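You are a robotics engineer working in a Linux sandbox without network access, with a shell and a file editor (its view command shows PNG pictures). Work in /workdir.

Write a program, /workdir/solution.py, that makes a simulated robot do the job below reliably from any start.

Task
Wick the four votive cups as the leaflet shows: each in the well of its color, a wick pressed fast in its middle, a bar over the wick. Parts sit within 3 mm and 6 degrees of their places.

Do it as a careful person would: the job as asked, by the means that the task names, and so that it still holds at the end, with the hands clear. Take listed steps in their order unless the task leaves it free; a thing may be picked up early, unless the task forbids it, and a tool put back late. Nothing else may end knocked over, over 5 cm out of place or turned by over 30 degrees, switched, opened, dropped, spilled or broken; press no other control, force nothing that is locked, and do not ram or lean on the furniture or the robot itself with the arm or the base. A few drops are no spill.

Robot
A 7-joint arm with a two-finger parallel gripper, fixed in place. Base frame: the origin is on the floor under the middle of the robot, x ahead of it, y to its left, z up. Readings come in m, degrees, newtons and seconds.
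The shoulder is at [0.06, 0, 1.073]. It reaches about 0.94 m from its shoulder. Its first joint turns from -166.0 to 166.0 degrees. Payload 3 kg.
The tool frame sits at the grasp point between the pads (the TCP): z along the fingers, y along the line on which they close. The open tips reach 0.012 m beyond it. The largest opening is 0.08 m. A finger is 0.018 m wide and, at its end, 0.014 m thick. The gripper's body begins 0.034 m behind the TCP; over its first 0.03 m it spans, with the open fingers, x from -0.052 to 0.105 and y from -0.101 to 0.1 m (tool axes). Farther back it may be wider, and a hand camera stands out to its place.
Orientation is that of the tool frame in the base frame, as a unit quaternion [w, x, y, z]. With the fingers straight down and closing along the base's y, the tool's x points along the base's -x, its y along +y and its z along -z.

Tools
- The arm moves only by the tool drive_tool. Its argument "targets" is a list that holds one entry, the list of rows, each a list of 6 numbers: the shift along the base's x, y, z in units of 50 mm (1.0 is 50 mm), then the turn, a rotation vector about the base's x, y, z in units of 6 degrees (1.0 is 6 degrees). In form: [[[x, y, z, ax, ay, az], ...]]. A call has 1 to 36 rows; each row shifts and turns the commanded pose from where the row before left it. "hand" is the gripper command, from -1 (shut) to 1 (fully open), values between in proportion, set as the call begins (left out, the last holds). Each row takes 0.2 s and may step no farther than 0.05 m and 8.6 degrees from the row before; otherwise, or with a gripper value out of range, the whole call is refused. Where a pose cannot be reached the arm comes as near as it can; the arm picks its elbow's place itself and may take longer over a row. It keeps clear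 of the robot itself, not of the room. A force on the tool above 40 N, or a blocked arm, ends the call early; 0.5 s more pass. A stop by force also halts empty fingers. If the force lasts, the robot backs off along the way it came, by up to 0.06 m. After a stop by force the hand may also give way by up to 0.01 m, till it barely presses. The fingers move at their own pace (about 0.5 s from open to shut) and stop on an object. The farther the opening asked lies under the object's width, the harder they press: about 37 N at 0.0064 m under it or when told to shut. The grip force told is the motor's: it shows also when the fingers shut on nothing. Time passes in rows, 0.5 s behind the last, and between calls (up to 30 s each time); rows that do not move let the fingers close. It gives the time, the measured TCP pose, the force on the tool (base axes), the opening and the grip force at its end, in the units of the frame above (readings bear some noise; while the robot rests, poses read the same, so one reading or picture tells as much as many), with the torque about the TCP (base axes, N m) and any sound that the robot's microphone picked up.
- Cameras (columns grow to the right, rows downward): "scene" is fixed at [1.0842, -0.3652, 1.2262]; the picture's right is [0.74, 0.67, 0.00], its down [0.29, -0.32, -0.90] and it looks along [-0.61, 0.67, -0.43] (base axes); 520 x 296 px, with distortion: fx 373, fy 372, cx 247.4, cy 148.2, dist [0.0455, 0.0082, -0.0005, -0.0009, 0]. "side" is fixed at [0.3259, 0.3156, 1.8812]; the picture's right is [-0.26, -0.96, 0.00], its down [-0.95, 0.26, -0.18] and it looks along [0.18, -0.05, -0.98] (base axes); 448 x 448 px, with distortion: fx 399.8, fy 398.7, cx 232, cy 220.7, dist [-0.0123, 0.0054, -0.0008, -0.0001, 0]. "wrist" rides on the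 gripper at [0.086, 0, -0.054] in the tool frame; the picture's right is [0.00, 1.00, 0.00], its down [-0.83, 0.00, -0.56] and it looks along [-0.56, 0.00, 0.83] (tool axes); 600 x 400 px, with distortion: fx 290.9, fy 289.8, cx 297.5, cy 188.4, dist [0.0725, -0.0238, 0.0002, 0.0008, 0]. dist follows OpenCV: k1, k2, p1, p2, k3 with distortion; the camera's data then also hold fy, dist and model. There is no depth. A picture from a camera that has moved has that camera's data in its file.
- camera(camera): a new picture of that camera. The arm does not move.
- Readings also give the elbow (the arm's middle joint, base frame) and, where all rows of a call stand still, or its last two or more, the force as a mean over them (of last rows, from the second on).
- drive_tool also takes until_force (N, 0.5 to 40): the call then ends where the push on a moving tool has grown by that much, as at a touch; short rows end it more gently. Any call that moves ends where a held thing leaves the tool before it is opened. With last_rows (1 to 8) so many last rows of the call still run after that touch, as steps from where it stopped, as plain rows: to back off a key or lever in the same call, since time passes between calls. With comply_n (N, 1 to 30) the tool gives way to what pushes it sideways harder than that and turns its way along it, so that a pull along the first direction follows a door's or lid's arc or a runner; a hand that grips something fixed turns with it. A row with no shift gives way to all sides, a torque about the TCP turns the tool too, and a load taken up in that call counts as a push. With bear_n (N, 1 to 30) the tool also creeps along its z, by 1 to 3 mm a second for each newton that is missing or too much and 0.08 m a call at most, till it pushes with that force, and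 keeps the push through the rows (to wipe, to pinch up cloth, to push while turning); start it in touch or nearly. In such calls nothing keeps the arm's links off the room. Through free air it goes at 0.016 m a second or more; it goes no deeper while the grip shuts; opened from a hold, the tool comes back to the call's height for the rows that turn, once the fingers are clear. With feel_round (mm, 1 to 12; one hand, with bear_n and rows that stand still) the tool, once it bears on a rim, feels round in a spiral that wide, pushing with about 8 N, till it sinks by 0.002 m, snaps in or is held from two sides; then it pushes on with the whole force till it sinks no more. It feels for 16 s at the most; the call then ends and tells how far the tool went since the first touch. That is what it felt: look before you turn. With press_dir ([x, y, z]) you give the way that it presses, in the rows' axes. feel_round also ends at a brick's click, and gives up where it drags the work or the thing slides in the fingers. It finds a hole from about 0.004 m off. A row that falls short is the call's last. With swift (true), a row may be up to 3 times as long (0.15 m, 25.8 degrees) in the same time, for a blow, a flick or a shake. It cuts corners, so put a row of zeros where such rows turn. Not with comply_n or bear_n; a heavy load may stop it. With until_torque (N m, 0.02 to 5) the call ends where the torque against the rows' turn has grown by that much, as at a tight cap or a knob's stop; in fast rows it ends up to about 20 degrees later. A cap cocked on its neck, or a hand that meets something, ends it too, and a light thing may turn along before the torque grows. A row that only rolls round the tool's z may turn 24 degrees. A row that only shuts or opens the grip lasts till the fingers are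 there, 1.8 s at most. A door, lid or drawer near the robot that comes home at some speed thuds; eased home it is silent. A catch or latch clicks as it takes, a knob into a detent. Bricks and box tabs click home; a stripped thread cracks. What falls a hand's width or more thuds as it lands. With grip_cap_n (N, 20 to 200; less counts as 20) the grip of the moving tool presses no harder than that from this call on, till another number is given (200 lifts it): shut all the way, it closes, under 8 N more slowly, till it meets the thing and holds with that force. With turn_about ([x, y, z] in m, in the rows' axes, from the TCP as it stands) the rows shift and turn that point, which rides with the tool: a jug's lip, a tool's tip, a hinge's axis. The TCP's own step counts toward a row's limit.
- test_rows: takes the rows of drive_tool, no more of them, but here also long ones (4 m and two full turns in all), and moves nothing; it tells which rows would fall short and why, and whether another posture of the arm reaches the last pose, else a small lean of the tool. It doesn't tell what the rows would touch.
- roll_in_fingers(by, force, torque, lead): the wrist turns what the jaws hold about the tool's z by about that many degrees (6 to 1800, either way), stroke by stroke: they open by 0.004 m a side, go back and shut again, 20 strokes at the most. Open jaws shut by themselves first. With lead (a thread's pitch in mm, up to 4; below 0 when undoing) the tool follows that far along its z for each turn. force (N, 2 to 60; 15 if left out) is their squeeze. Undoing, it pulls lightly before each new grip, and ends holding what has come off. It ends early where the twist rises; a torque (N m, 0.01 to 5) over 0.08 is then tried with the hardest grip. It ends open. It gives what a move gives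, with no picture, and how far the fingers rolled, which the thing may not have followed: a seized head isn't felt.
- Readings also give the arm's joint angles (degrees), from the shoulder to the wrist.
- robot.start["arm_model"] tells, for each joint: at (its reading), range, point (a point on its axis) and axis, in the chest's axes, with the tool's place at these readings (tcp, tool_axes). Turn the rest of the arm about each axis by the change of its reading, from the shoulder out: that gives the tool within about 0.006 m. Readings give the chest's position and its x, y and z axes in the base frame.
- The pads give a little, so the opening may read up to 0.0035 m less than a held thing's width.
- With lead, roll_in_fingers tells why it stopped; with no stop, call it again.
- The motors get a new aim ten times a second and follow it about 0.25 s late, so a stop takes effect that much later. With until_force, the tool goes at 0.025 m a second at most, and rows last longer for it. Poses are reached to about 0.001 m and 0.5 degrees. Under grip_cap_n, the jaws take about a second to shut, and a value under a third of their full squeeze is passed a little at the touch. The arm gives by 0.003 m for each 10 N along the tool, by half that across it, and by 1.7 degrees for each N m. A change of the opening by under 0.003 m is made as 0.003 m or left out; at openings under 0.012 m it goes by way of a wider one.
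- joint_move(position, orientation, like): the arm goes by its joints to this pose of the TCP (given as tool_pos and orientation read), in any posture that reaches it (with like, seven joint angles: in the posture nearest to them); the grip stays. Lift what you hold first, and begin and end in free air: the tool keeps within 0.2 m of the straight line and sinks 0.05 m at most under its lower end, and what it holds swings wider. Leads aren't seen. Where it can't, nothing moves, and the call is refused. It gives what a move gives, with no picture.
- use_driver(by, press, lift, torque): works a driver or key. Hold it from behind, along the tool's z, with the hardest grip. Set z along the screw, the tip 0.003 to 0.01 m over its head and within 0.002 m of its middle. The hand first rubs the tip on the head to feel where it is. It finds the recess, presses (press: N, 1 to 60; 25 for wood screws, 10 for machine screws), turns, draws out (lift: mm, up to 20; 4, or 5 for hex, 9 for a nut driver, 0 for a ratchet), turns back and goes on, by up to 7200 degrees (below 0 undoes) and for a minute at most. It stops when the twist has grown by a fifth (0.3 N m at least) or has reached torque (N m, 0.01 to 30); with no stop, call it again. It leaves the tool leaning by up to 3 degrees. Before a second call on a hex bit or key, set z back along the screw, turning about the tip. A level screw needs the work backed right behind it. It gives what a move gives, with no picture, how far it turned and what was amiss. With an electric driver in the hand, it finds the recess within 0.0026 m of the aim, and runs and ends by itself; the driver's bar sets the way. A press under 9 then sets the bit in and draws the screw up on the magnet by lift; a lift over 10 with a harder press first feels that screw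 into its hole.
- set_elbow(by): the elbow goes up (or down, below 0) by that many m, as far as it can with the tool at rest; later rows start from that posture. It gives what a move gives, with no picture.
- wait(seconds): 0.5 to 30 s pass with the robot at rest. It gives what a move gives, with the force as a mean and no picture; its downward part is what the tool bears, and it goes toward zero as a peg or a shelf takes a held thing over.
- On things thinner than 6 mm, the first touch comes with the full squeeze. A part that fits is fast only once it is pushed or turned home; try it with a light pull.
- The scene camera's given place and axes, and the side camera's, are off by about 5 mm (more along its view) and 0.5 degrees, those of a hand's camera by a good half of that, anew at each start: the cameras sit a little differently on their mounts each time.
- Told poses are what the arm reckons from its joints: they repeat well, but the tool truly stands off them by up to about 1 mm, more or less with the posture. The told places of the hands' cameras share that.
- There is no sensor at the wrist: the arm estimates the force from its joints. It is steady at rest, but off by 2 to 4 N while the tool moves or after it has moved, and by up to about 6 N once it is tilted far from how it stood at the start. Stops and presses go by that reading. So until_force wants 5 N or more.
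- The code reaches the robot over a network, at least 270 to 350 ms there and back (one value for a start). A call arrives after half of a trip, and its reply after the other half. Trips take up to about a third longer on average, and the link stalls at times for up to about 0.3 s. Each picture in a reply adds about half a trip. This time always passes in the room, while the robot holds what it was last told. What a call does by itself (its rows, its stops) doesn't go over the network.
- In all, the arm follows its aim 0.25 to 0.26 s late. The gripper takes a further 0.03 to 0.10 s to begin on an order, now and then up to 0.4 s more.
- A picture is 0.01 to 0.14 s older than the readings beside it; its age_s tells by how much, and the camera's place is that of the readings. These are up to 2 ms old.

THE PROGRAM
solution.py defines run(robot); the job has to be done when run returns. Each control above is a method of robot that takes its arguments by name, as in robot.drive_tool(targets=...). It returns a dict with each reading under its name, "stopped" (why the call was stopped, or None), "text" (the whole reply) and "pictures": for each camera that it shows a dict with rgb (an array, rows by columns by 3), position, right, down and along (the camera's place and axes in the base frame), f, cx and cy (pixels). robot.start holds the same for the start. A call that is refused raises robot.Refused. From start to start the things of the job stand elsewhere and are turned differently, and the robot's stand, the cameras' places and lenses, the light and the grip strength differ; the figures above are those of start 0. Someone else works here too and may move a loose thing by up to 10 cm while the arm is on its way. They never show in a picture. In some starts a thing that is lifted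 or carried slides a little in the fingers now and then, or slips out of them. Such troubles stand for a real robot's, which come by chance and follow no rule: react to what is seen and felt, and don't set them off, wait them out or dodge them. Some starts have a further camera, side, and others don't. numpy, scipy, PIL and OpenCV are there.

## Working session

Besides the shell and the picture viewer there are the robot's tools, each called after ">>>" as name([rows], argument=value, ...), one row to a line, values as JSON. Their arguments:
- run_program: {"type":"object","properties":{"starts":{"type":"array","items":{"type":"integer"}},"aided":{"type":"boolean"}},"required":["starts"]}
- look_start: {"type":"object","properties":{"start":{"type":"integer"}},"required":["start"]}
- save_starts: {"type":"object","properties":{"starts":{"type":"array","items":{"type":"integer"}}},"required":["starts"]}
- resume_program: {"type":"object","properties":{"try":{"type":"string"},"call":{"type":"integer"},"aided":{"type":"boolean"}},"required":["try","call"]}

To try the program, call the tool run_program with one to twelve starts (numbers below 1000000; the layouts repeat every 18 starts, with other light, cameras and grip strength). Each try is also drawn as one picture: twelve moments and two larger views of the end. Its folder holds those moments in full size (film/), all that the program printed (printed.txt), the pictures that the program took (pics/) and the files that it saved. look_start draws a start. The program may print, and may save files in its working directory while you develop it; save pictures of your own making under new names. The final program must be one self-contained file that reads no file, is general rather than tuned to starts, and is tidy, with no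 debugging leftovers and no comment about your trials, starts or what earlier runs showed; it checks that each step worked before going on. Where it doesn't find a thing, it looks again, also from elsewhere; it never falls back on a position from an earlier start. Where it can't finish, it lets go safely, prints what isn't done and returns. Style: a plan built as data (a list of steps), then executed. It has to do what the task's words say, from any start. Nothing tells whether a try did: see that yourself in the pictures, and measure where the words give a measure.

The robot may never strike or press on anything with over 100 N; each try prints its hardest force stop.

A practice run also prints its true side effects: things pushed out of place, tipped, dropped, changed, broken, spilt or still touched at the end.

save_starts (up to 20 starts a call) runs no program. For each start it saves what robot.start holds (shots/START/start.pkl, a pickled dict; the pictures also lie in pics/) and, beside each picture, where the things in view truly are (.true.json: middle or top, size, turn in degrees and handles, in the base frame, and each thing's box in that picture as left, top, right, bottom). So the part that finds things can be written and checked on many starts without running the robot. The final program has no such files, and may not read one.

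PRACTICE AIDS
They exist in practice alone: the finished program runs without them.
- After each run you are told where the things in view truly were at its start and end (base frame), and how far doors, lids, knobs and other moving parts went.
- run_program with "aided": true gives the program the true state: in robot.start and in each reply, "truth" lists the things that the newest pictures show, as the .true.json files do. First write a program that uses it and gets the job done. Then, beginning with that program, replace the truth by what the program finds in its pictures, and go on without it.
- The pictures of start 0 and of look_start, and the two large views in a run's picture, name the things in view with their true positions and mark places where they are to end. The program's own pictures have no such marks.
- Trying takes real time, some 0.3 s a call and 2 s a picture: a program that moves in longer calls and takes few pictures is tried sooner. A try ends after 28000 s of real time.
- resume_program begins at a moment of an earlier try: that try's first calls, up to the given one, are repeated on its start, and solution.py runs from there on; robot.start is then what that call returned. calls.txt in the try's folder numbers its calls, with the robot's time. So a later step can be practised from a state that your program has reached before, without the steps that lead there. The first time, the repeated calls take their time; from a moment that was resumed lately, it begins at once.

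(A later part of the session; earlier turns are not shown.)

```bash
cd /workdir && cat dev/build.sh && cat dev/reset.py && wc -l solution.py sol.py && cat src/b_job.py
```

```text
#!/bin/sh
cd /workdir; cat src/a_vision.py src/b_job.py > sol.py
if [ "$1" = final ]; then cp sol.py solution.py; else cat sol.py src/z_debug.py $2 > solution.py; fi
python3 -c "import ast;ast.parse(open('/workdir/solution.py').read())"


# ---- practice check of the wick reset; acts only in aided runs
_plain, _fast, _tried = run, Job.make_fast, []
def _unpressed(self, colour, depths, last):
    first = not _tried; _tried.append(1)
    return _fast(self, colour, () if first else depths, first or last)
def run(robot):
    if robot.start.get("truth"):
        Job.make_fast = _unpressed
        PLAN[:] = [s for s in PLAN if s.name in ("survey of the table", "white cup", "wick in the white cup")]
    _plain(robot)
  1776 solution.py
  1776 sol.py
  3552 total


# ------------------------------------------------------------------------------------------------------------- the arm

CRUISE = 0.925
UPPER_ARM, FOREARM, FOREARM_KINK, FULL_STRETCH = 0.3266, 0.3928, 12, 0.712
WRIST_TURN, LEAST_BEND, WRIST_RADIUS = (-105, 195), 2, 0.065


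class Setback(Exception):
    """A step went wrong, in a way that another attempt may mend."""


def stance_at(place, heading, tilt=0.0):
    """Where and how the hand stands: x, y, z, the way that its camera side faces away from, its fingers' tilt."""
    return np.array([place[0], place[1], place[2], heading, tilt])


def tool_axes(stance):
    return turn([0, 0, stance[3]]) @ turn([0, -stance[4], 0]) @ np.diag([-1.0, 1, -1])


def backed_off(stance, distance):
    return stance_at(stance[:3] - distance * tool_axes(stance)[:, 2], *stance[3:])


def raised(stance, z):
    return stance_at([*stance[:2], max(z, stance[2])], *stance[3:])


def azimuth(place):
    return bearing(place[:3] - SHOULDER)


def around(radius, angle, z):
    return level(SHOULDER) + radius * unit(angle) + z * UP


def heading_at(place, heading):
    """The heading, counted the way round that the wrist can turn at this place."""
    return wrap(heading, azimuth(place) + np.mean(WRIST_TURN))


def wrist_of(stance):
    """The middle of the arm's wrist, and that of the forearm's cheek beside it."""
    fingers = tool_axes(stance)[:, 2]
    root = stance[:3] - 0.21 * fingers
    aside = np.cross(root - SHOULDER, fingers)
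    aside /= np.linalg.norm(aside)
    return root - 0.088 * np.cross(fingers, aside) + np.outer([0, 0.07], aside)


def reachable(stance):
    """Whether the arm gets there with its elbow up and its wrist bent the usual way."""
    wrist = wrist_of(stance)[0] - SHOULDER
    stretch = np.linalg.norm(wrist)
    if not (0.25 < stretch < FULL_STRETCH and WRIST_TURN[0] <= stance[3] - azimuth(stance) <= WRIST_TURN[1]):
        return False
    at_wrist = np.arccos((stretch ** 2 + FOREARM ** 2 - UPPER_ARM ** 2) / (2 * FOREARM * stretch))
    dip = np.degrees(at_wrist - np.arcsin(wrist[2] / stretch)) + FOREARM_KINK
    ahead, aside = stance[4] * unit(stance[3] - bearing(wrist))[:2]
    return 90 - dip - ahead + 0.4 * abs(aside) > LEAST_BEND


def sweep(start, goal, step=0.045):
    """Stances from start to goal, swinging round the robot."""
    ends = np.array([[apart(s, SHOULDER), azimuth(s), *s[2:]] for s in (start, goal)])
    change = ends[1] - ends[0]
    length = np.linalg.norm([change[0], np.radians(change[1]) * ends[:, 0].max(), change[2]])
    count = int(max(length / step, np.hypot(*change[3:]) / 7)) + 1
    return [stance_at(around(*values[:3]), *values[3:]) for values in np.linspace(*ends, count + 1)[1:]]


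def hand_boxes(opening):
    """Middles and half sizes of boxes that enclose the hand, and its fingers unless the opening is None."""
    boxes = [[(-0.052, -0.101, -0.064), (0.105, 0.101, -0.034)],
             [(-0.06, -0.101, -0.13), (0.11, 0.101, -0.064)],
             [(-0.07, -0.07, -0.27), (0.07, 0.07, -0.13)]]
    for side in () if opening is None else (-1, 1):
        gap = side * opening / 2
        boxes += [[(-0.009, gap, -0.007), (0.009, gap + side * 0.014, 0.012)],
                  [(-0.013, gap, -0.034), (0.013, gap + side * 0.026, -0.007)]]
    boxes = np.array(boxes)
    return boxes.mean(1), np.abs(boxes[:, 1] - boxes[:, 0]) / 2


def headroom(stance):
    """The gap between the hand's body and the table."""
    upward, (middles, halves) = tool_axes(stance)[2], hand_boxes(None)
    return stance[2] + (middles @ upward - halves @ np.abs(upward)).min() - TABLE


def clearance(stance, opening, points):
    """The least gap that the hand and the wrist leave to the points and to the table."""
    wrist, (middles, halves) = wrist_of(stance), hand_boxes(opening)
    local = (points - stance[:3]) @ tool_axes(stance)
    to_hand = np.linalg.norm(np.maximum(np.abs(local[:, None] - middles) - halves, 0), axis=-1)
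    to_wrist = np.r_[np.linalg.norm(points[:, None] - wrist, axis=-1).ravel(), wrist[:, 2] - TABLE]
    return float(min(to_hand.min(initial=1.0), to_wrist.min() - WRIST_RADIUS, headroom(stance)))


def least_height(stance, opening, load, points):
    """How high an upright hand has to be here to pass over the points, with its load given in the tool's frame."""
    middles, halves = hand_boxes(opening)
    lows, highs = np.r_[middles - halves, [load.min(0)]], np.r_[middles + halves, [load.max(0)]]
    local = ((points - stance[:3]) @ tool_axes(stance))[:, None, :2]
    under = np.all((local > lows[:, :2] - 0.025) & (local < highs[:, :2] + 0.025), axis=-1)
    return (np.where(under, points[:, 2:], PLATE_TOP).max(0) + highs[:, 2]).max() + 0.02


def facing(place, distance, heading, tilt):
    """The stance from which the camera looks straight at the place."""
    back = tool_axes([0, 0, 0, heading, tilt]) @ (CAMERA_PLACE + distance * CAMERA_AXES[:, 2])
    return stance_at(place[:3] - back, heading, tilt)


def alike(a, b):
    return apart(a, b) < 0.11 and abs(a[3] - b[3]) < 20 and abs(a[4] - b[4]) < 9


class Arm:
    def __init__(self, robot):
        self.robot, self.reading = robot, robot.start

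    @property
    def place(self):
        return np.array(self.reading["tool_pos"])

    @property
    def axes(self):
        return Rotation.from_quat(np.roll(self.reading["orientation"], -1)).as_matrix()

    @property
    def stance(self):
        heading, fingers = heading_at(self.place, bearing(self.axes[:, 1]) - 90), self.axes[:, 2]
        return stance_at(self.place, heading, np.degrees(np.arctan2(fingers @ unit(heading), -fingers[2])))

    @property
    def opening(self):
        return self.reading["opening"]

    @property
    def push(self):
        return self.reading["force"][2]

    def drive(self, moves, rest=1, opening=None, **options):
        """Run moves (shift, turn), then rest for some rows. Tells whether all of them ran."""
        rows = []
        for shift, twist in moves:
            count = int(max(np.linalg.norm(shift) / 0.049, np.linalg.norm(twist) / 8.5)) + 1
            rows += [(np.r_[shift / 0.05, twist / 6] / count).tolist()] * count
        rows += [[0.0] * 6] * rest
        if opening is not None:
            options["hand"] = float(opening / 0.04 - 1)
        for first in range(0, len(rows), 36):
            self.reading = self.robot.drive_tool(targets=[rows[first:first + 36]], **options)
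            if self.reading["stopped"]:
                return False
        return True

    def follow(self, stances, opening=None):
        """Go through the stances in free air. Tells whether the last one was reached."""
        places = [self.place] + [stance[:3] for stance in stances]
        axes = [self.axes] + [tool_axes(stance) for stance in stances]
        twists = [Rotation.from_matrix(b @ a.T).as_rotvec(degrees=True) for a, b in zip(axes, axes[1:])]
        self.drive(zip(np.diff(places, axis=0), twists), opening=opening)
        askew = np.degrees(Rotation.from_matrix(axes[-1] @ self.axes.T).magnitude())
        return np.linalg.norm(places[-1] - self.place) < 0.004 and askew < 2

    def shift(self, by, step=0.01, **options):
        count = int(np.linalg.norm(by) / step) + 1
        return self.drive([(by / count, np.zeros(3))] * count, **options)

    def ease(self, by):
        """Shift slowly and stop at a touch. Tells whether the way was free."""
        return self.shift(by, 0.003, until_force=6)

    def creep(self, millimetres):
        """Go up, or down below 0, a millimetre at a time. Gives by how much the hand's push has grown."""
        push = self.push
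        self.drive([(np.sign(millimetres) * 0.001 * UP, np.zeros(3))] * abs(millimetres), rest=2)
        return self.push - push

    def rise(self, z):
        if self.place[2] < z - 0.002:
            self.shift((z - self.place[2]) * UP, 0.02)

    def grip(self, opening, force=200):
        self.drive([], rest=3 if force == 200 else 7, opening=opening, grip_cap_n=force)

    def feel_in(self, force, radius):
        self.drive([], rest=2, bear_n=force, feel_round=radius)

    @property
    def contorted(self):
        joints = self.reading["joint angles"]
        return abs(joints[2]) > 70 or abs(joints[4]) > 120

    def regroup(self):
        """Go up and, if the joints find a way, into the plain posture."""
        self.rise(1.0)
        for radius, z, swing in ((0.5, 1.05, 0), (0.45, 1.15, 0), (0.55, 1.1, -15), (0.55, 1.1, 15), (0.4, 1.05, -30)):
            angle = float(np.clip(azimuth(self.place), -120, 120)) + swing
            stance = stance_at(around(radius, angle, z), angle)
            orientation = np.roll(Rotation.from_matrix(tool_axes(stance)).as_quat(), 1)
            with contextlib.suppress(self.robot.Refused):
                self.reading = self.robot.joint_move(position=stance[:3].tolist(), orientation=orientation.tolist(),
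                                                     like=[angle, 0, 0, 120, 0, 60, 0])
                return

    def picture(self):
        return self.robot.camera(camera="wrist")["pictures"]["wrist"]


# ------------------------------------------------------------------------------------------------------ taking a thing

GRIP_HEIGHT = {"cup": -0.012, "wick": 0.067, "bar": 0.0055}
LOOK_DISTANCE, LAST_LOOK_DISTANCE = 0.1, 0.035
LEAST_GAP, EASY_GAP = 0.004, 0.014
# Where the fingers may hold a fallen part, and how far short of its next rest it may be let go.
HOLDS = {"cup": [(0, 0.003, -0.016)], "wick": [(0, 0, 0.045), (0, 0, 0.058)],
         "bar": [(0, 0.008, -0.001), (0, 0.013, -0.001)], "upturned bar": [(0, 0.004, -0.016)]}
MOST_SHORT = {"cup": 24, "wick": 16, "bar": 24}
JAWS = {"cup": (0.076, 2 * CUP_RADIUS), "wick": (0.026, WICK_WIDTH), "bar": (0.08, BAR_LENGTH)}


@dataclass
class Grip:
    """A way to take a part, at the point hold of its own frame.

    An apt grip gets the job on: an upright part can be placed with it, a fallen one be righted by tipping the hand.
    With any other grip the part is first set down where it lies handier. A skew grip turns a bar as it closes.
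    """
    turned: float
    tilt: float
    hold: tuple
    opening: float
    width: float
    cost: float
    apt: bool = False
    tipping: float = 0
    skew: float = 0
    above: float = 0

    def stance(self, part):
        place = carry(self.hold, part.pose) + self.above * UP
        fingertips = np.abs(unit(self.tilt)) @ [0.012, 0.009, 0]
        place[2] = max(place[2], part.floor + fingertips + 0.0012)
        return stance_at(place, heading_at(place, part.pose[3] + self.turned + self.skew), self.tilt)

    def release(self, part, spot, yaw):
        """The stance in which the part touches the table at the spot, and the part as it then comes to rest."""
        tipped = Part(part.kind, resting(part.kind, spot, TABLE, yaw, part.pose[4] - abs(self.tipping), part.pose[5]))
        lean = min(RESTING_LEANS[part.kind], key=lambda lean: abs(lean - tipped.pose[4]))
        place = carry((self.stance(part)[:3] - part.pose[:3]) @ axes_of(part.pose), tipped.pose)
        laid = Part(part.kind, resting(part.kind, spot, TABLE, yaw, lean), 0.9, part.colour, doubtful=not part.standing)
        return stance_at(place, heading_at(place, yaw + self.turned), self.tilt + self.tipping), laid


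def upright_grips(kind):
    height = GRIP_HEIGHT[kind]
    if kind == "bar":
        tilts = (0, -10, 10, -20, 18, -25, 24, -30, -38, -44)
        grips = [Grip(side, tilt, (along, 0, height), 0.034 + 1.2e-5 * skew ** 2, BAR_WIDTH,
                      abs(tilt) + 1.5 * abs(skew) + 800 * abs(along), not (skew or tilt or along), skew=skew)
                 for side in (0, 180) for skew in (0, -10, 10, -20, 20, -30, 30, -40, 40, -50, 50) for tilt in tilts
                 for along in (0, -0.012, 0.012, -0.024, 0.024)]
        return grips + [Grip(side, tilt, (0, 0, height), *JAWS[kind], 45 + abs(tilt))
                        for side in (90, 270) for tilt in tilts]
    tilts = (0, 10, -10, 20, -20, 28, -28, 35, -35, 40, -40, 45, -45, -50)
    return [Grip(turned, tilt, (0, 0, height + 0.005 * (kind == "cup" and tilt > 20)), *JAWS[kind], abs(tilt), not tilt)
            for turned in range(0, 360, 10) for tilt in tilts]


def righting_grips(kind, lean):
    """Grips that close along the axis about which the part has fallen over."""
    part, grips = Part(kind, resting(kind, UP, TABLE, 0, lean)), []
    holds, needed = (HOLDS["upturned bar"], 90) if lean == 180 else (HOLDS[kind], lean)
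    for (turned, way), tilt, hold in itertools.product(((90, -1), (270, 1)), range(-48, 31, 6), holds):
        for short in range(0, min(MOST_SHORT[kind] + 1, needed), 4):
            grip = Grip(turned, tilt, hold, *JAWS[kind], 0, True, way * (needed - short))
            drop = max(LEAST_GAP + 0.001 - headroom(grip.release(part, UP, 0)[0]), 0)
            grip.cost = 2 * short + 4000 * drop + 0.2 * abs(tilt + grip.tipping)
            if drop < 0.012:
                grips.append(grip)
    return grips


def moving_grips(kind):
    """Grips that only get a fallen part away from where it lies."""
    tilts, aboves = (0, 15, -15, 30, -30, 42, -42), (0, 0.004, 0.008)
    if kind == "bar":
        ways = [(turned, skew, (along, 0, MIDDLE[kind]), 0.04, BAR_WIDTH)
                for turned in (0, 180) for skew in (0, -20, 20) for along in (0, -0.012, 0.012, -0.024, 0.024)]
    else:
        ways = [(turned, skew, (0, 0, along), *JAWS[kind]) for turned in (90, 270) for skew in (0, -20, 20, -40, 40)
                for along in {"cup": (-0.016, -0.026), "wick": (0.045, 0.03, 0.058, 0.068)}[kind]]
    return [Grip(turned, tilt, hold, opening, width, 150 + abs(tilt) + abs(skew) + 3000 * above, skew=skew, above=above)
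            for (turned, skew, hold, opening, width), tilt, above in itertools.product(ways, tilts, aboves)]


@functools.cache
def grips_for(kind, lean, pitched):
    if pitched:
        return moving_grips(kind)
    return righting_grips(kind, lean) + moving_grips(kind) if lean else upright_grips(kind)


def way_gap(stance, opening, part, obstacles):
    """The hand's least gap to other things while it comes to this stance at the part, or leaves it."""
    way = [backed_off(stance, distance) for distance in (0, 0.03, 0.06, LOOK_DISTANCE)]
< truncated lines 332-826 >
...lour), ("wick", colour)}
            raise Setback(f"the {colour} cup does not show in its well")
        return pose

    def close_in(self, miss, tolerance):
        """Shift by a level miss unless it is within the tolerance. Tells whether it was."""
        if np.linalg.norm(level(miss)) >= tolerance:
            self.arm.shift(level(miss) * (0.8 if np.linalg.norm(level(miss)) < 0.0015 else 1), 0.004)
        return np.linalg.norm(level(miss)) < tolerance

    def line_up(self, miss_in, slack=0.0):
        """Get the held part upright and over its aim; miss_in(view, held pose) tells what is left to go."""
        for tolerance in NEAR_ENOUGH + slack:
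            view = self.look()
            pose = self.measure_held(view)
            righting = np.degrees(np.cross(axes_of(pose)[:, 2], UP))
            if self.held.kind != "wick" and np.linalg.norm(righting) > 1.3:
                self.arm.drive([(np.zeros(3), righting)])
            elif self.close_in(miss_in(view.without(carry(SURFACES[self.held.kind], pose)), pose), tolerance):
                break
        return pose

    def let_go(self, colour):
        part, self.held = self.held, None
        self.arm.grip(RELEASE[part.kind])
        part.pose = self.seat(part.kind, colour)
        self.placed[colour][part.kind] = part

    def stand_clear(self):
        self.arm.shift(0.03 * UP, 0.006, rest=0)

    def side_views(self, colour):
        """Two views of a cup, from either side along the plate. The hand has to be empty."""
        station, views = self.station(colour, 0.872), []
        for side in (-1, 1):
            self.arm.shift(station[:3] + side * 0.04 * unit(station[3] + 90) - self.arm.place, 0.02)
            views.append(self.look())
        return views

    def check_seat(self, kind, colour):
        """Make sure that a cup or a bar sits as it should, and give the views; if not, it counts as loose again."""
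        if self.held:
            self.set_down()
        for z in (0.885, 0.87):
            view, seat = self.hover(colour, z), self.seat(kind, colour)
            views = self.side_views(colour) if kind == "bar" else [self.without_bar(colour, view)]
            pose, quality = measure(kind, views, seat, SEATED[kind], (0.003, 0.003, 0))
            if quality > SEATED_FIT[kind] and self.sits(kind, colour, pose):
                self.proven.add((kind, colour))
                return views
        part = self.unplace(kind, colour)
        guesses = [seat + [0, 0, 0.004, twist, 0, pitch] for twist, pitch in ASKEW[kind]]
        pose, quality = measure(kind, views, guesses, FREE, (0.008, 0.008, 0.003))
        if quality > GOOD_FIT:
            self.loose.append(Part(kind, pose, 1.0, part.colour))
        raise Setback(f"the {kind} does not sit in its place")

    def unplace(self, kind, colour):
        self.lose(kind, self.well(colour))
        self.proven.discard((kind, colour))
        return self.placed[colour].pop(kind)

    # The steps

    def survey(self):
        """Find the plate, the leaflet and the parts, how the camera truly sits and what colour cast it has."""
        scene = self.arm.robot.start["pictures"]["scene"]
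        eye, along = np.array(scene["position"]), np.array(scene["along"])
        middle = azimuth(eye + along * (TABLE - eye[2]) / along[2])
        views, angles, plates = [], [], []

        def look_round(wanted):
            """Look in these directions too. Gives the plate's likeliest pose so far, and its score."""
            wanted = [angle for angle in np.clip(wanted, -125, 125) if all(abs(angle - done) > 9 for done in angles)]
            while wanted:
                angle = min(wanted[0], wanted[-1], key=lambda end: abs(end - azimuth(self.arm.place)))
                wanted = [other for other in wanted if abs(other - angle) > 9]
                views.append(self.overview(angle))
                angles.append(angle)
                plates.append(find_plate(views[-1]))
            return max(plates, key=lambda found: found[1])

        self.cast = self.cast + self.overview(middle).wood - WOOD_SHADE
        for width in (20, 50, 110):
            plate, score = look_round(middle + np.arange(-width, width + 1, 20))
            if score > 0.45:
                break
        else:
            raise Setback("the plate is not to be seen")
        plate, _ = look_round(azimuth(plate) + np.arange(-45, 46, 18))
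        leaflet, score = find_leaflet(views, plate)
        if score < 0.5:
            raise Setback("the leaflet is not to be seen")
        self.plate, self.leaflet = Part("plate", plate), Part("leaflet", leaflet)

        views += [self.look_from(self.plate_view(twist)) for twist in (175, 90, 0, -90)]
        whole = [view for view in views if view.shows(posed(PLATE_EDGES, plate)[0]).mean() > 0.5]
        self.mount, self.plate.pose, quality = calibrate(whole, plate)
        for view in views:
            view.remount(self.mount)
        self.slots = read_labels(views, self.plate.pose)
        if quality < 0.7 or len(self.slots) < len(COLOURS):
            raise Setback("the plate's wells and labels cannot be made out")
        self.leaflet.pose, _ = fit(lambda pose: [(view, posed(LEAFLET_EDGES, pose), 0) for view in views], leaflet,
                                   [0.006, 0.006, 0, 1, 0, 0], (7, 5, 4, 3, 2, 2))
        self.leaflet.pose[:3] -= 0.004 * unit(leaflet[3] + 90)
        for view in views:
            self.take_stock(view)
        if self.missing():
            self.search(self.missing(), self.arm.place)
        self.table_marks = np.array([part.pose[:3] for part in self.loose if part.score > 0.75])

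    def plate_view(self, twist):
        """A stance that shows the plate to a hand turned by so much from straight out."""
        outward = azimuth(self.plate.pose)
        for inward in np.arange(0.04, 0.3, 0.02):
            for tilt in (-34, -20, -10, 0) if twist > 135 else (-20, -10, 0):
                stance = raised(facing(self.plate.pose[:3] - inward * unit(outward), 0.26, outward + twist, tilt), 0.93)
                if reachable(stance) and clearance(stance, 0.08, self.leaflet.surface()) > 0.04:
                    return stance
        raise Setback("there is no room to look at the plate")

    def seat_cup(self, colour):
        def miss_in(view, cup):
            self.track_plate(view)
            return self.well(colour) - carry([0, 0, -CUP_HEIGHT], cup)

        if "cup" not in self.placed[colour]:
            self.fetch("cup", colour)
            self.bring(colour, 0.865)
            self.arm.shift(self.well(colour) + (0.014 + CUP_HEIGHT + GRIP_HEIGHT["cup"]) * UP - self.arm.place, 0.015)
            self.check_hold()
            cup = self.line_up(miss_in, 0.0002)
            seated = self.arm.place[2] + SEATED_RIM - cup[2]
            self.arm.ease((seated - 0.001 - self.arm.place[2]) * UP)
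            if self.arm.place[2] > seated + 0.003:
                self.arm.feel_in(10, 4)
            self.check_hold()
            if self.arm.place[2] > seated + 0.003:
                raise Setback("the cup does not go into its well")
            self.let_go(colour)
            self.stand_clear()
        self.check_seat("cup", colour)

    def fix_wick(self, colour):
        if ("cup", colour) not in self.proven:
            self.seat_cup(colour)
        if "wick" not in self.placed[colour]:
            self.fetch("wick")
            self.bring(colour, 0.89)
            wick = self.line_up(lambda view, wick: self.measure_rim(colour, view)[:3] - wick[:3], 0.0002)
            self.arm.shift((IN_PLACE["wick"] + 0.016 - wick[2]) * UP, 0.01)
            self.arm.ease(-0.013 * UP)
            self.let_go(colour)
            self.stand_clear()
        if not any(self.make_fast(colour, depths, last=hold == len(PRESSES)) for hold, depths in enumerate(PRESSES, 1)):
            raise Setback("the wick does not stand a light pull")
        self.wick_offsets[colour] = self.wick_offset(colour, self.side_views(colour))
        self.proven.add(("wick", colour))

    def make_fast(self, colour, depths, last):
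        """Hold the standing wick by its very tip and press it down again and again. Tells whether it got fast."""
        if self.held:
            self.set_down()
        self.hover(colour, 0.885)
        offset = self.wick_offset(colour, self.side_views(colour))
        self.arm.shift(self.station(colour, 0.86)[:3] - self.arm.place, 0.02, opening=RELEASE["wick"])
        tip = level(self.measure_rim(colour, self.look())[:3] + offset) + WICK_TIP * UP
        self.arm.shift(tip + PINCH_HEIGHT * UP - self.arm.place, 0.005)
        self.arm.grip(0, 20)
        at_rest, in_hand = self.without_bar(colour, self.look()), level(tip - self.arm.place)
        fast = self.pull(colour, PULL_HEIGHT, at_rest)
        if not fast:
            self.centre_wick(colour, in_hand)
            fast = any(self.press_and_pull(colour, depth, at_rest) for depth in depths)
        if last and not fast:
            self.take_out_wick(colour)
        else:
            self.arm.grip(RELEASE["wick"])
            self.stand_clear()
        return fast

    def take_out_wick(self, colour):
        """Stand the pinched wick on the table, where it rights itself: one that leans in its cup does not get fast."""
        self.held = self.unplace("wick", colour)
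        self.held.pose[3] = self.arm.stance[3]
        self.held_grip = Grip(0, 0, (0, 0, WICK_HEIGHT + PINCH_HEIGHT), *JAWS["wick"], 0)
        self.arm.rise(CRUISE + 0.02)
        self.check_hold()
        self.set_down()

    def rod_in(self, colour):
        """What shows of the wick in this cup."""
        return ROD_END if "bar" in self.placed[colour] else ROD

    def centre_wick(self, colour, in_hand):
        """Bring the wick, which hangs about so far off the hand's middle, over the middle of its cup."""
        for tolerance in NEAR_ENOUGH:
            view, guess = self.look(), pose_at(self.arm.place + in_hand, IN_PLACE["wick"])
            wick, _ = fit(lambda pose: [(view, posed(self.rod_in(colour), pose), WICK_WIDTH)], guess,
                          [0.001, 0.001, 0, 0, 0, 0], (6, 4, 3, 2, 1.5))
            if self.close_in(self.measure_rim(colour, view)[:3] - wick[:3], tolerance):
                break

    def press_and_pull(self, colour, depth, at_rest):
        """Press the pinched wick so many millimetres deep, then lift it a little. Tells whether the cup came along."""
        if self.arm.opening < WICK_WIDTH / 4:
            raise Setback("the wick is not between the fingers")
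        self.arm.creep(2 - PULL_HEIGHT)
        pushes = []
        while sum(push > 1.3 for push in pushes) < depth and len(pushes) < 4 + depth:
            pushes.append(self.arm.creep(-1))
        return self.pull(colour, depth + PULL_HEIGHT, at_rest)

    def pull(self, colour, millimetres, at_rest):
        """Lift the pinched wick. Tells whether its cup has come along since that view was taken."""
        self.arm.creep(millimetres)
        return has_risen(self.measure_rim(colour, at_rest), at_rest, self.look())

    def wick_offset(self, colour, views):
        """Make sure from the side views that the wick stands; gives where its upper end is from the cup's middle."""
        rims = [self.measure_rim(colour, view) for view in views]

        def model(offset):
            foot = (IN_PLACE["wick"] - SEATED_RIM) * UP
            return [(view, posed(self.rod_in(colour), np.r_[rim[:3] + foot, 0, 0, 0] + offset), WICK_WIDTH)
                    for view, rim in zip(views, rims)]

        offset, quality = fit(model, np.zeros(6), [0.001, 0.001, 0, 0, 1.5, 1.5], (6, 4, 3, 2, 1.5, 1.5))
        if quality < GOOD_FIT:
            if "bar" in self.placed[colour]:
                self.loose.append(self.unplace("bar", colour))
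            else:
                self.unplace("wick", colour)
            raise Setback(f"no wick stands upright in the {colour} cup")
        return level(carry([0, 0, WICK_HEIGHT - 0.015], offset))

    def lay_bar(self, colour):
        """Set the bar's funnel on the wick's tip and let it slide down: a bar still held could lever the wick loose."""
        def miss_in(view, bar):
            return self.measure_rim(colour, view)[:3] + self.wick_offsets[colour] - carry([0, 0, -0.005], bar)

        if "bar" not in self.placed[colour]:
            self.fetch("bar")
            if ("wick", colour) not in self.proven:
                self.fix_wick(colour)
                self.fetch("bar")
            self.bring(colour, 0.885)
            self.arm.shift(self.station(colour, 0.858)[:3] - self.arm.place, 0.006)
            self.check_hold()
            bar = self.line_up(miss_in)
            self.arm.shift((WICK_TIP - IN_FUNNEL + BAR_HEIGHT - bar[2]) * UP, 0.003)
            self.check_hold()
            self.let_go(colour)
            self.stand_clear()
        self.wick_offset(colour, self.check_seat("bar", colour))

    def review(self, colour):
        """Make sure that bar, wick and cup still sit as they should."""
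        self.lay_bar(colour)
        self.check_seat("cup", colour)

    def withdraw(self):
        if self.held:
            self.set_down()
        self.arm.rise(CRUISE)
        angle = azimuth(self.arm.place)
        self.travel(stance_at(around(0.5, angle, 1.05), angle, -10), 0.08)

    def break_off(self):
        """After a setback: let go of anything that is not being carried, and get clear."""
        if not self.held and self.arm.opening < RELEASE["wick"] / 2:
            self.arm.grip(RELEASE["bar"])
        self.arm.rise(CRUISE)


# ------------------------------------------------------------------------------------------------------------ the plan

@dataclass
class Step:
    name: str
    action: object
    arguments: tuple = ()
    needs: tuple = ()


PLAN = [
    Step("survey of the table", Job.survey),
    *[Step(f"{c} cup", Job.seat_cup, (c,), ("survey of the table",)) for c in COLOURS],
    *[Step(f"wick in the {c} cup", Job.fix_wick, (c,), (f"{c} cup",)) for c in COLOURS],
    *[Step(f"bar on the {c} cup", Job.lay_bar, (c,), (f"wick in the {c} cup",)) for c in COLOURS],
    *[Step(f"last look at the {c} cup", Job.review, (c,), (f"bar on the {c} cup",)) for c in COLOURS[::-1]],
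    Step("withdrawal of the hand", Job.withdraw),
]
ATTEMPTS = 6


def run(robot):
    job, done = Job(robot), set()
    for step in PLAN:
        for _ in range(ATTEMPTS * done.issuperset(step.needs)):
            try:
                step.action(job, *step.arguments)
                done.add(step.name)
                break
            except Exception as setback:  # a refused call or a measurement that breaks down is a setback too
                print(f"{step.name}: {setback}")
                job.break_off()
    undone = [step.name for step in PLAN if step.name not in done]
    print("Not done: " + ", ".join(undone) if undone else "All four cups are wicked.")
```

```bash
cd /workdir && cp sol.py dev/final_v16.py && cat sol.py dev/reset.py > solution.py && python3 -c "import ast;ast.parse(open('solution.py').read())"
```

```text
(no output)
```

>>> run_program(starts=[352,364,365], aided=true)

```text
start 352: the program ran to its end; ended at 362 s after 214 calls; force stops 0; side effects: none; picture: runs/066_start352/film.png
truly, at the start (base frame, m): pouring plate middle [0.378, 0.42, 0.75], turned -124.0 degrees; white votive cup middle [0.3, 0.601, 0.766], turned -44.0 degrees; votive wick middle [0.499, 0.205, 0.777], turned 46.0 degrees; centering bar middle [0.595, 0.359, 0.747], turned 33.0 degrees; green votive cup middle [0.2, 0.558, 0.766], turned -153.0 degrees; votive wick middle [0.579, 0.263, 0.777], turned -54.0 degrees; centering bar middle [0.65, 0.314, 0.747], turned 119.0 degrees; blue votive cup middle [0.199, 0.716, 0.766], turned 154.0 degrees; votive wick middle [0.709, 0.206, 0.777], turned -15.0 degrees; centering bar middle [0.603, 0.178, 0.747], turned -58.0 degrees; red votive cup middle [0.442, 0.266, 0.766],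 turned -133.0 degrees; votive wick middle [0.769, 0.123, 0.777], turned -105.0 degrees; centering bar middle [0.564, 0.029, 0.747], turned -166.0 degrees
truly, at the end (base frame, m): pouring plate middle [0.378, 0.42, 0.75], turned -124.0 degrees; white votive cup middle [0.459, 0.521, 0.778], turned -148.0 degrees; votive wick middle [0.46, 0.52, 0.795], turned -94.0 degrees; centering bar middle [0.595, 0.359, 0.747], turned 33.0 degrees; green votive cup middle [0.2, 0.558, 0.766], turned -153.0 degrees; votive wick middle [0.579, 0.263, 0.777], turned -54.0 degrees; centering bar middle [0.65, 0.314, 0.747], turned 119.0 degrees; blue votive cup middle [0.199, 0.716, 0.766], turned 154.0 degrees; votive wick middle [0.709, 0.206, 0.777], turned -15.0 degrees; centering bar middle [0.603, 0.178, 0.747], turned -58.0 degrees; red votive cup middle [0.442, 0.266, 0.766], turned -133.0 degrees; votive wick middle [0.769, 0.123, 0.777], turned -105.0 degrees; centering bar middle [0.564, 0.029, 0.747], turned -166.0 degrees; leaflet middle [0.609, 0.673, 0.873], turned -42.0 degrees
truly, parts that move: blue mailer right inner wall turns from 90 (shut) to 0 (open) degrees: 0 at the start, 0 to 0 on the way, 0 at the end
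wick in the white cup: 'wick'
All four cups are wicked.

start 364: the program ran to its end; ended at 234 s after 138 calls; force stops 0; side effects: none; picture: runs/066_start364/film.png
truly, at the start (base frame, m): pouring plate middle [0.011, 0.654, 0.75], turned 1.0 degrees; white votive cup middle [-0.153, 0.51, 0.766], turned 112.0 degrees; votive wick middle [0.274, 0.728, 0.777], turned 17.0 degrees; centering bar middle [0.361, 0.532, 0.747], turned 109.0 degrees; green votive cup middle [0.26, 0.593, 0.766], turned -113.0 degrees; votive wick middle [0.299, 0.528, 0.777], turned -14.0 degrees; centering bar middle [0.389, 0.724, 0.747], turned 25.0 degrees; blue votive cup middle [-0.057, 0.419, 0.766], turned 61.0 degrees; votive wick middle [0.439, 0.579, 0.777], turned 26.0 degrees; centering bar middle [0.433, 0.412, 0.747], turned 128.0 degrees; red votive cup middle [0.099, 0.507, 0.766], turned -19.0 degrees; votive wick middle [0.533, 0.517, 0.777], turned 75.0 degrees; centering bar middle [0.543, 0.405, 0.747], turned 93.0 degrees
truly, at the end (base frame, m): pouring plate middle [0.011, 0.654, 0.75], turned 1.0 degrees; white votive cup middle [-0.118, 0.664, 0.778], turned 92.0 degrees; votive wick middle [-0.118, 0.664, 0.795], turned -89.0 degrees; centering bar middle [0.361, 0.532, 0.747], turned 109.0 degrees; green votive cup middle [0.26, 0.593, 0.766], turned -113.0 degrees; votive wick middle [0.299, 0.528, 0.777], turned -14.0 degrees; centering bar middle [0.389, 0.724, 0.747], turned 25.0 degrees; blue votive cup middle [-0.057, 0.419, 0.766], turned 61.0 degrees; votive wick middle [0.439, 0.579, 0.777], turned 26.0 degrees; centering bar middle [0.433, 0.412, 0.747], turned 128.0 degrees; red votive cup middle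 [0.099, 0.507, 0.766], turned -19.0 degrees; votive wick middle [0.533, 0.517, 0.777], turned 75.0 degrees; centering bar middle [0.543, 0.405, 0.747], turned 93.0 degrees; match pack middle [-0.42, 0.6, 0.748], turned 0.0 degrees; sealed travel tin middle [-0.42, 0.49, 0.75], turned 0.0 degrees; blue mailer right inner wall middle [-0.533, 0.5, 0.741], turned to 0.0 degrees (shut 90.0, open 0.0)
truly, parts that move: blue mailer right inner wall turns from 90 (shut) to 0 (open) degrees: 0 at the start, 0 to 0 on the way, 0 at the end
wick in the white cup: 'wick'
All four cups are wicked.

start 365: the program ran to its end; ended at 248 s after 149 calls; force stops 0; side effects: none; picture: runs/066_start365/film.png
truly, at the start (base frame, m): pouring plate middle [0.165, 0.588, 0.75], turned -165.0 degrees; white votive cup middle [-0.24, 0.633, 0.766], turned 113.0 degrees; votive wick middle [0.309, 0.722, 0.777], turned -15.0 degrees; centering bar middle [0.415, 0.501, 0.747], turned 90.0 degrees; green votive cup middle [-0.125, 0.729, 0.766], turned -5.0 degrees; votive wick middle [0.408, 0.68, 0.777], turned 7.0 degrees; centering bar middle [0.473, 0.764, 0.747], turned -55.0 degrees; blue votive cup middle [-0.301, 0.519, 0.766], turned 59.0 degrees; votive wick middle [0.408, 0.642, 0.777], turned -3.0 degrees; centering bar middle [0.468, 0.554, 0.747], turned -66.0 degrees; red votive cup middle [-0.085, 0.543, 0.766], turned -170.0 degrees; votive wick middle [0.456, 0.656, 0.777], turned -35.0 degrees; centering bar middle [0.518, 0.459, 0.747], turned 110.0 degrees
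truly, at the end (base frame, m): pouring plate middle [0.165, 0.588, 0.75], turned -165.0 degrees; white votive cup middle [0.293, 0.609, 0.778], turned 97.0 degrees; votive wick middle [0.292, 0.609, 0.795], turned -16.0 degrees; centering bar middle [0.415, 0.501, 0.747], turned 90.0 degrees; green votive cup middle [-0.125, 0.729, 0.766], turned -5.0 degrees; votive wick middle [0.408, 0.68, 0.777], turned 7.0 degrees; centering bar middle [0.473, 0.764, 0.747], turned -55.0 degrees; blue votive cup middle [-0.301, 0.519, 0.766], turned 59.0 degrees; votive wick middle [0.408, 0.642, 0.777], turned -3.0 degrees; centering bar middle [0.468, 0.554, 0.747], turned -66.0 degrees; red votive cup middle [-0.085, 0.543, 0.766], turned -170.0 degrees; votive wick middle [0.456, 0.656, 0.777], turned -35.0 degrees; centering bar middle [0.518, 0.459, 0.747], turned 110.0 degrees; leaflet middle [0.155, 0.907, 0.873], turned 9.0 degrees
truly, parts that move: blue mailer right inner wall turns from 90 (shut) to 0 (open) degrees: 0 at the start, 0 to 0 on the way, 0 at the end
wick in the white cup: 'wick'
All four cups are wicked.
```

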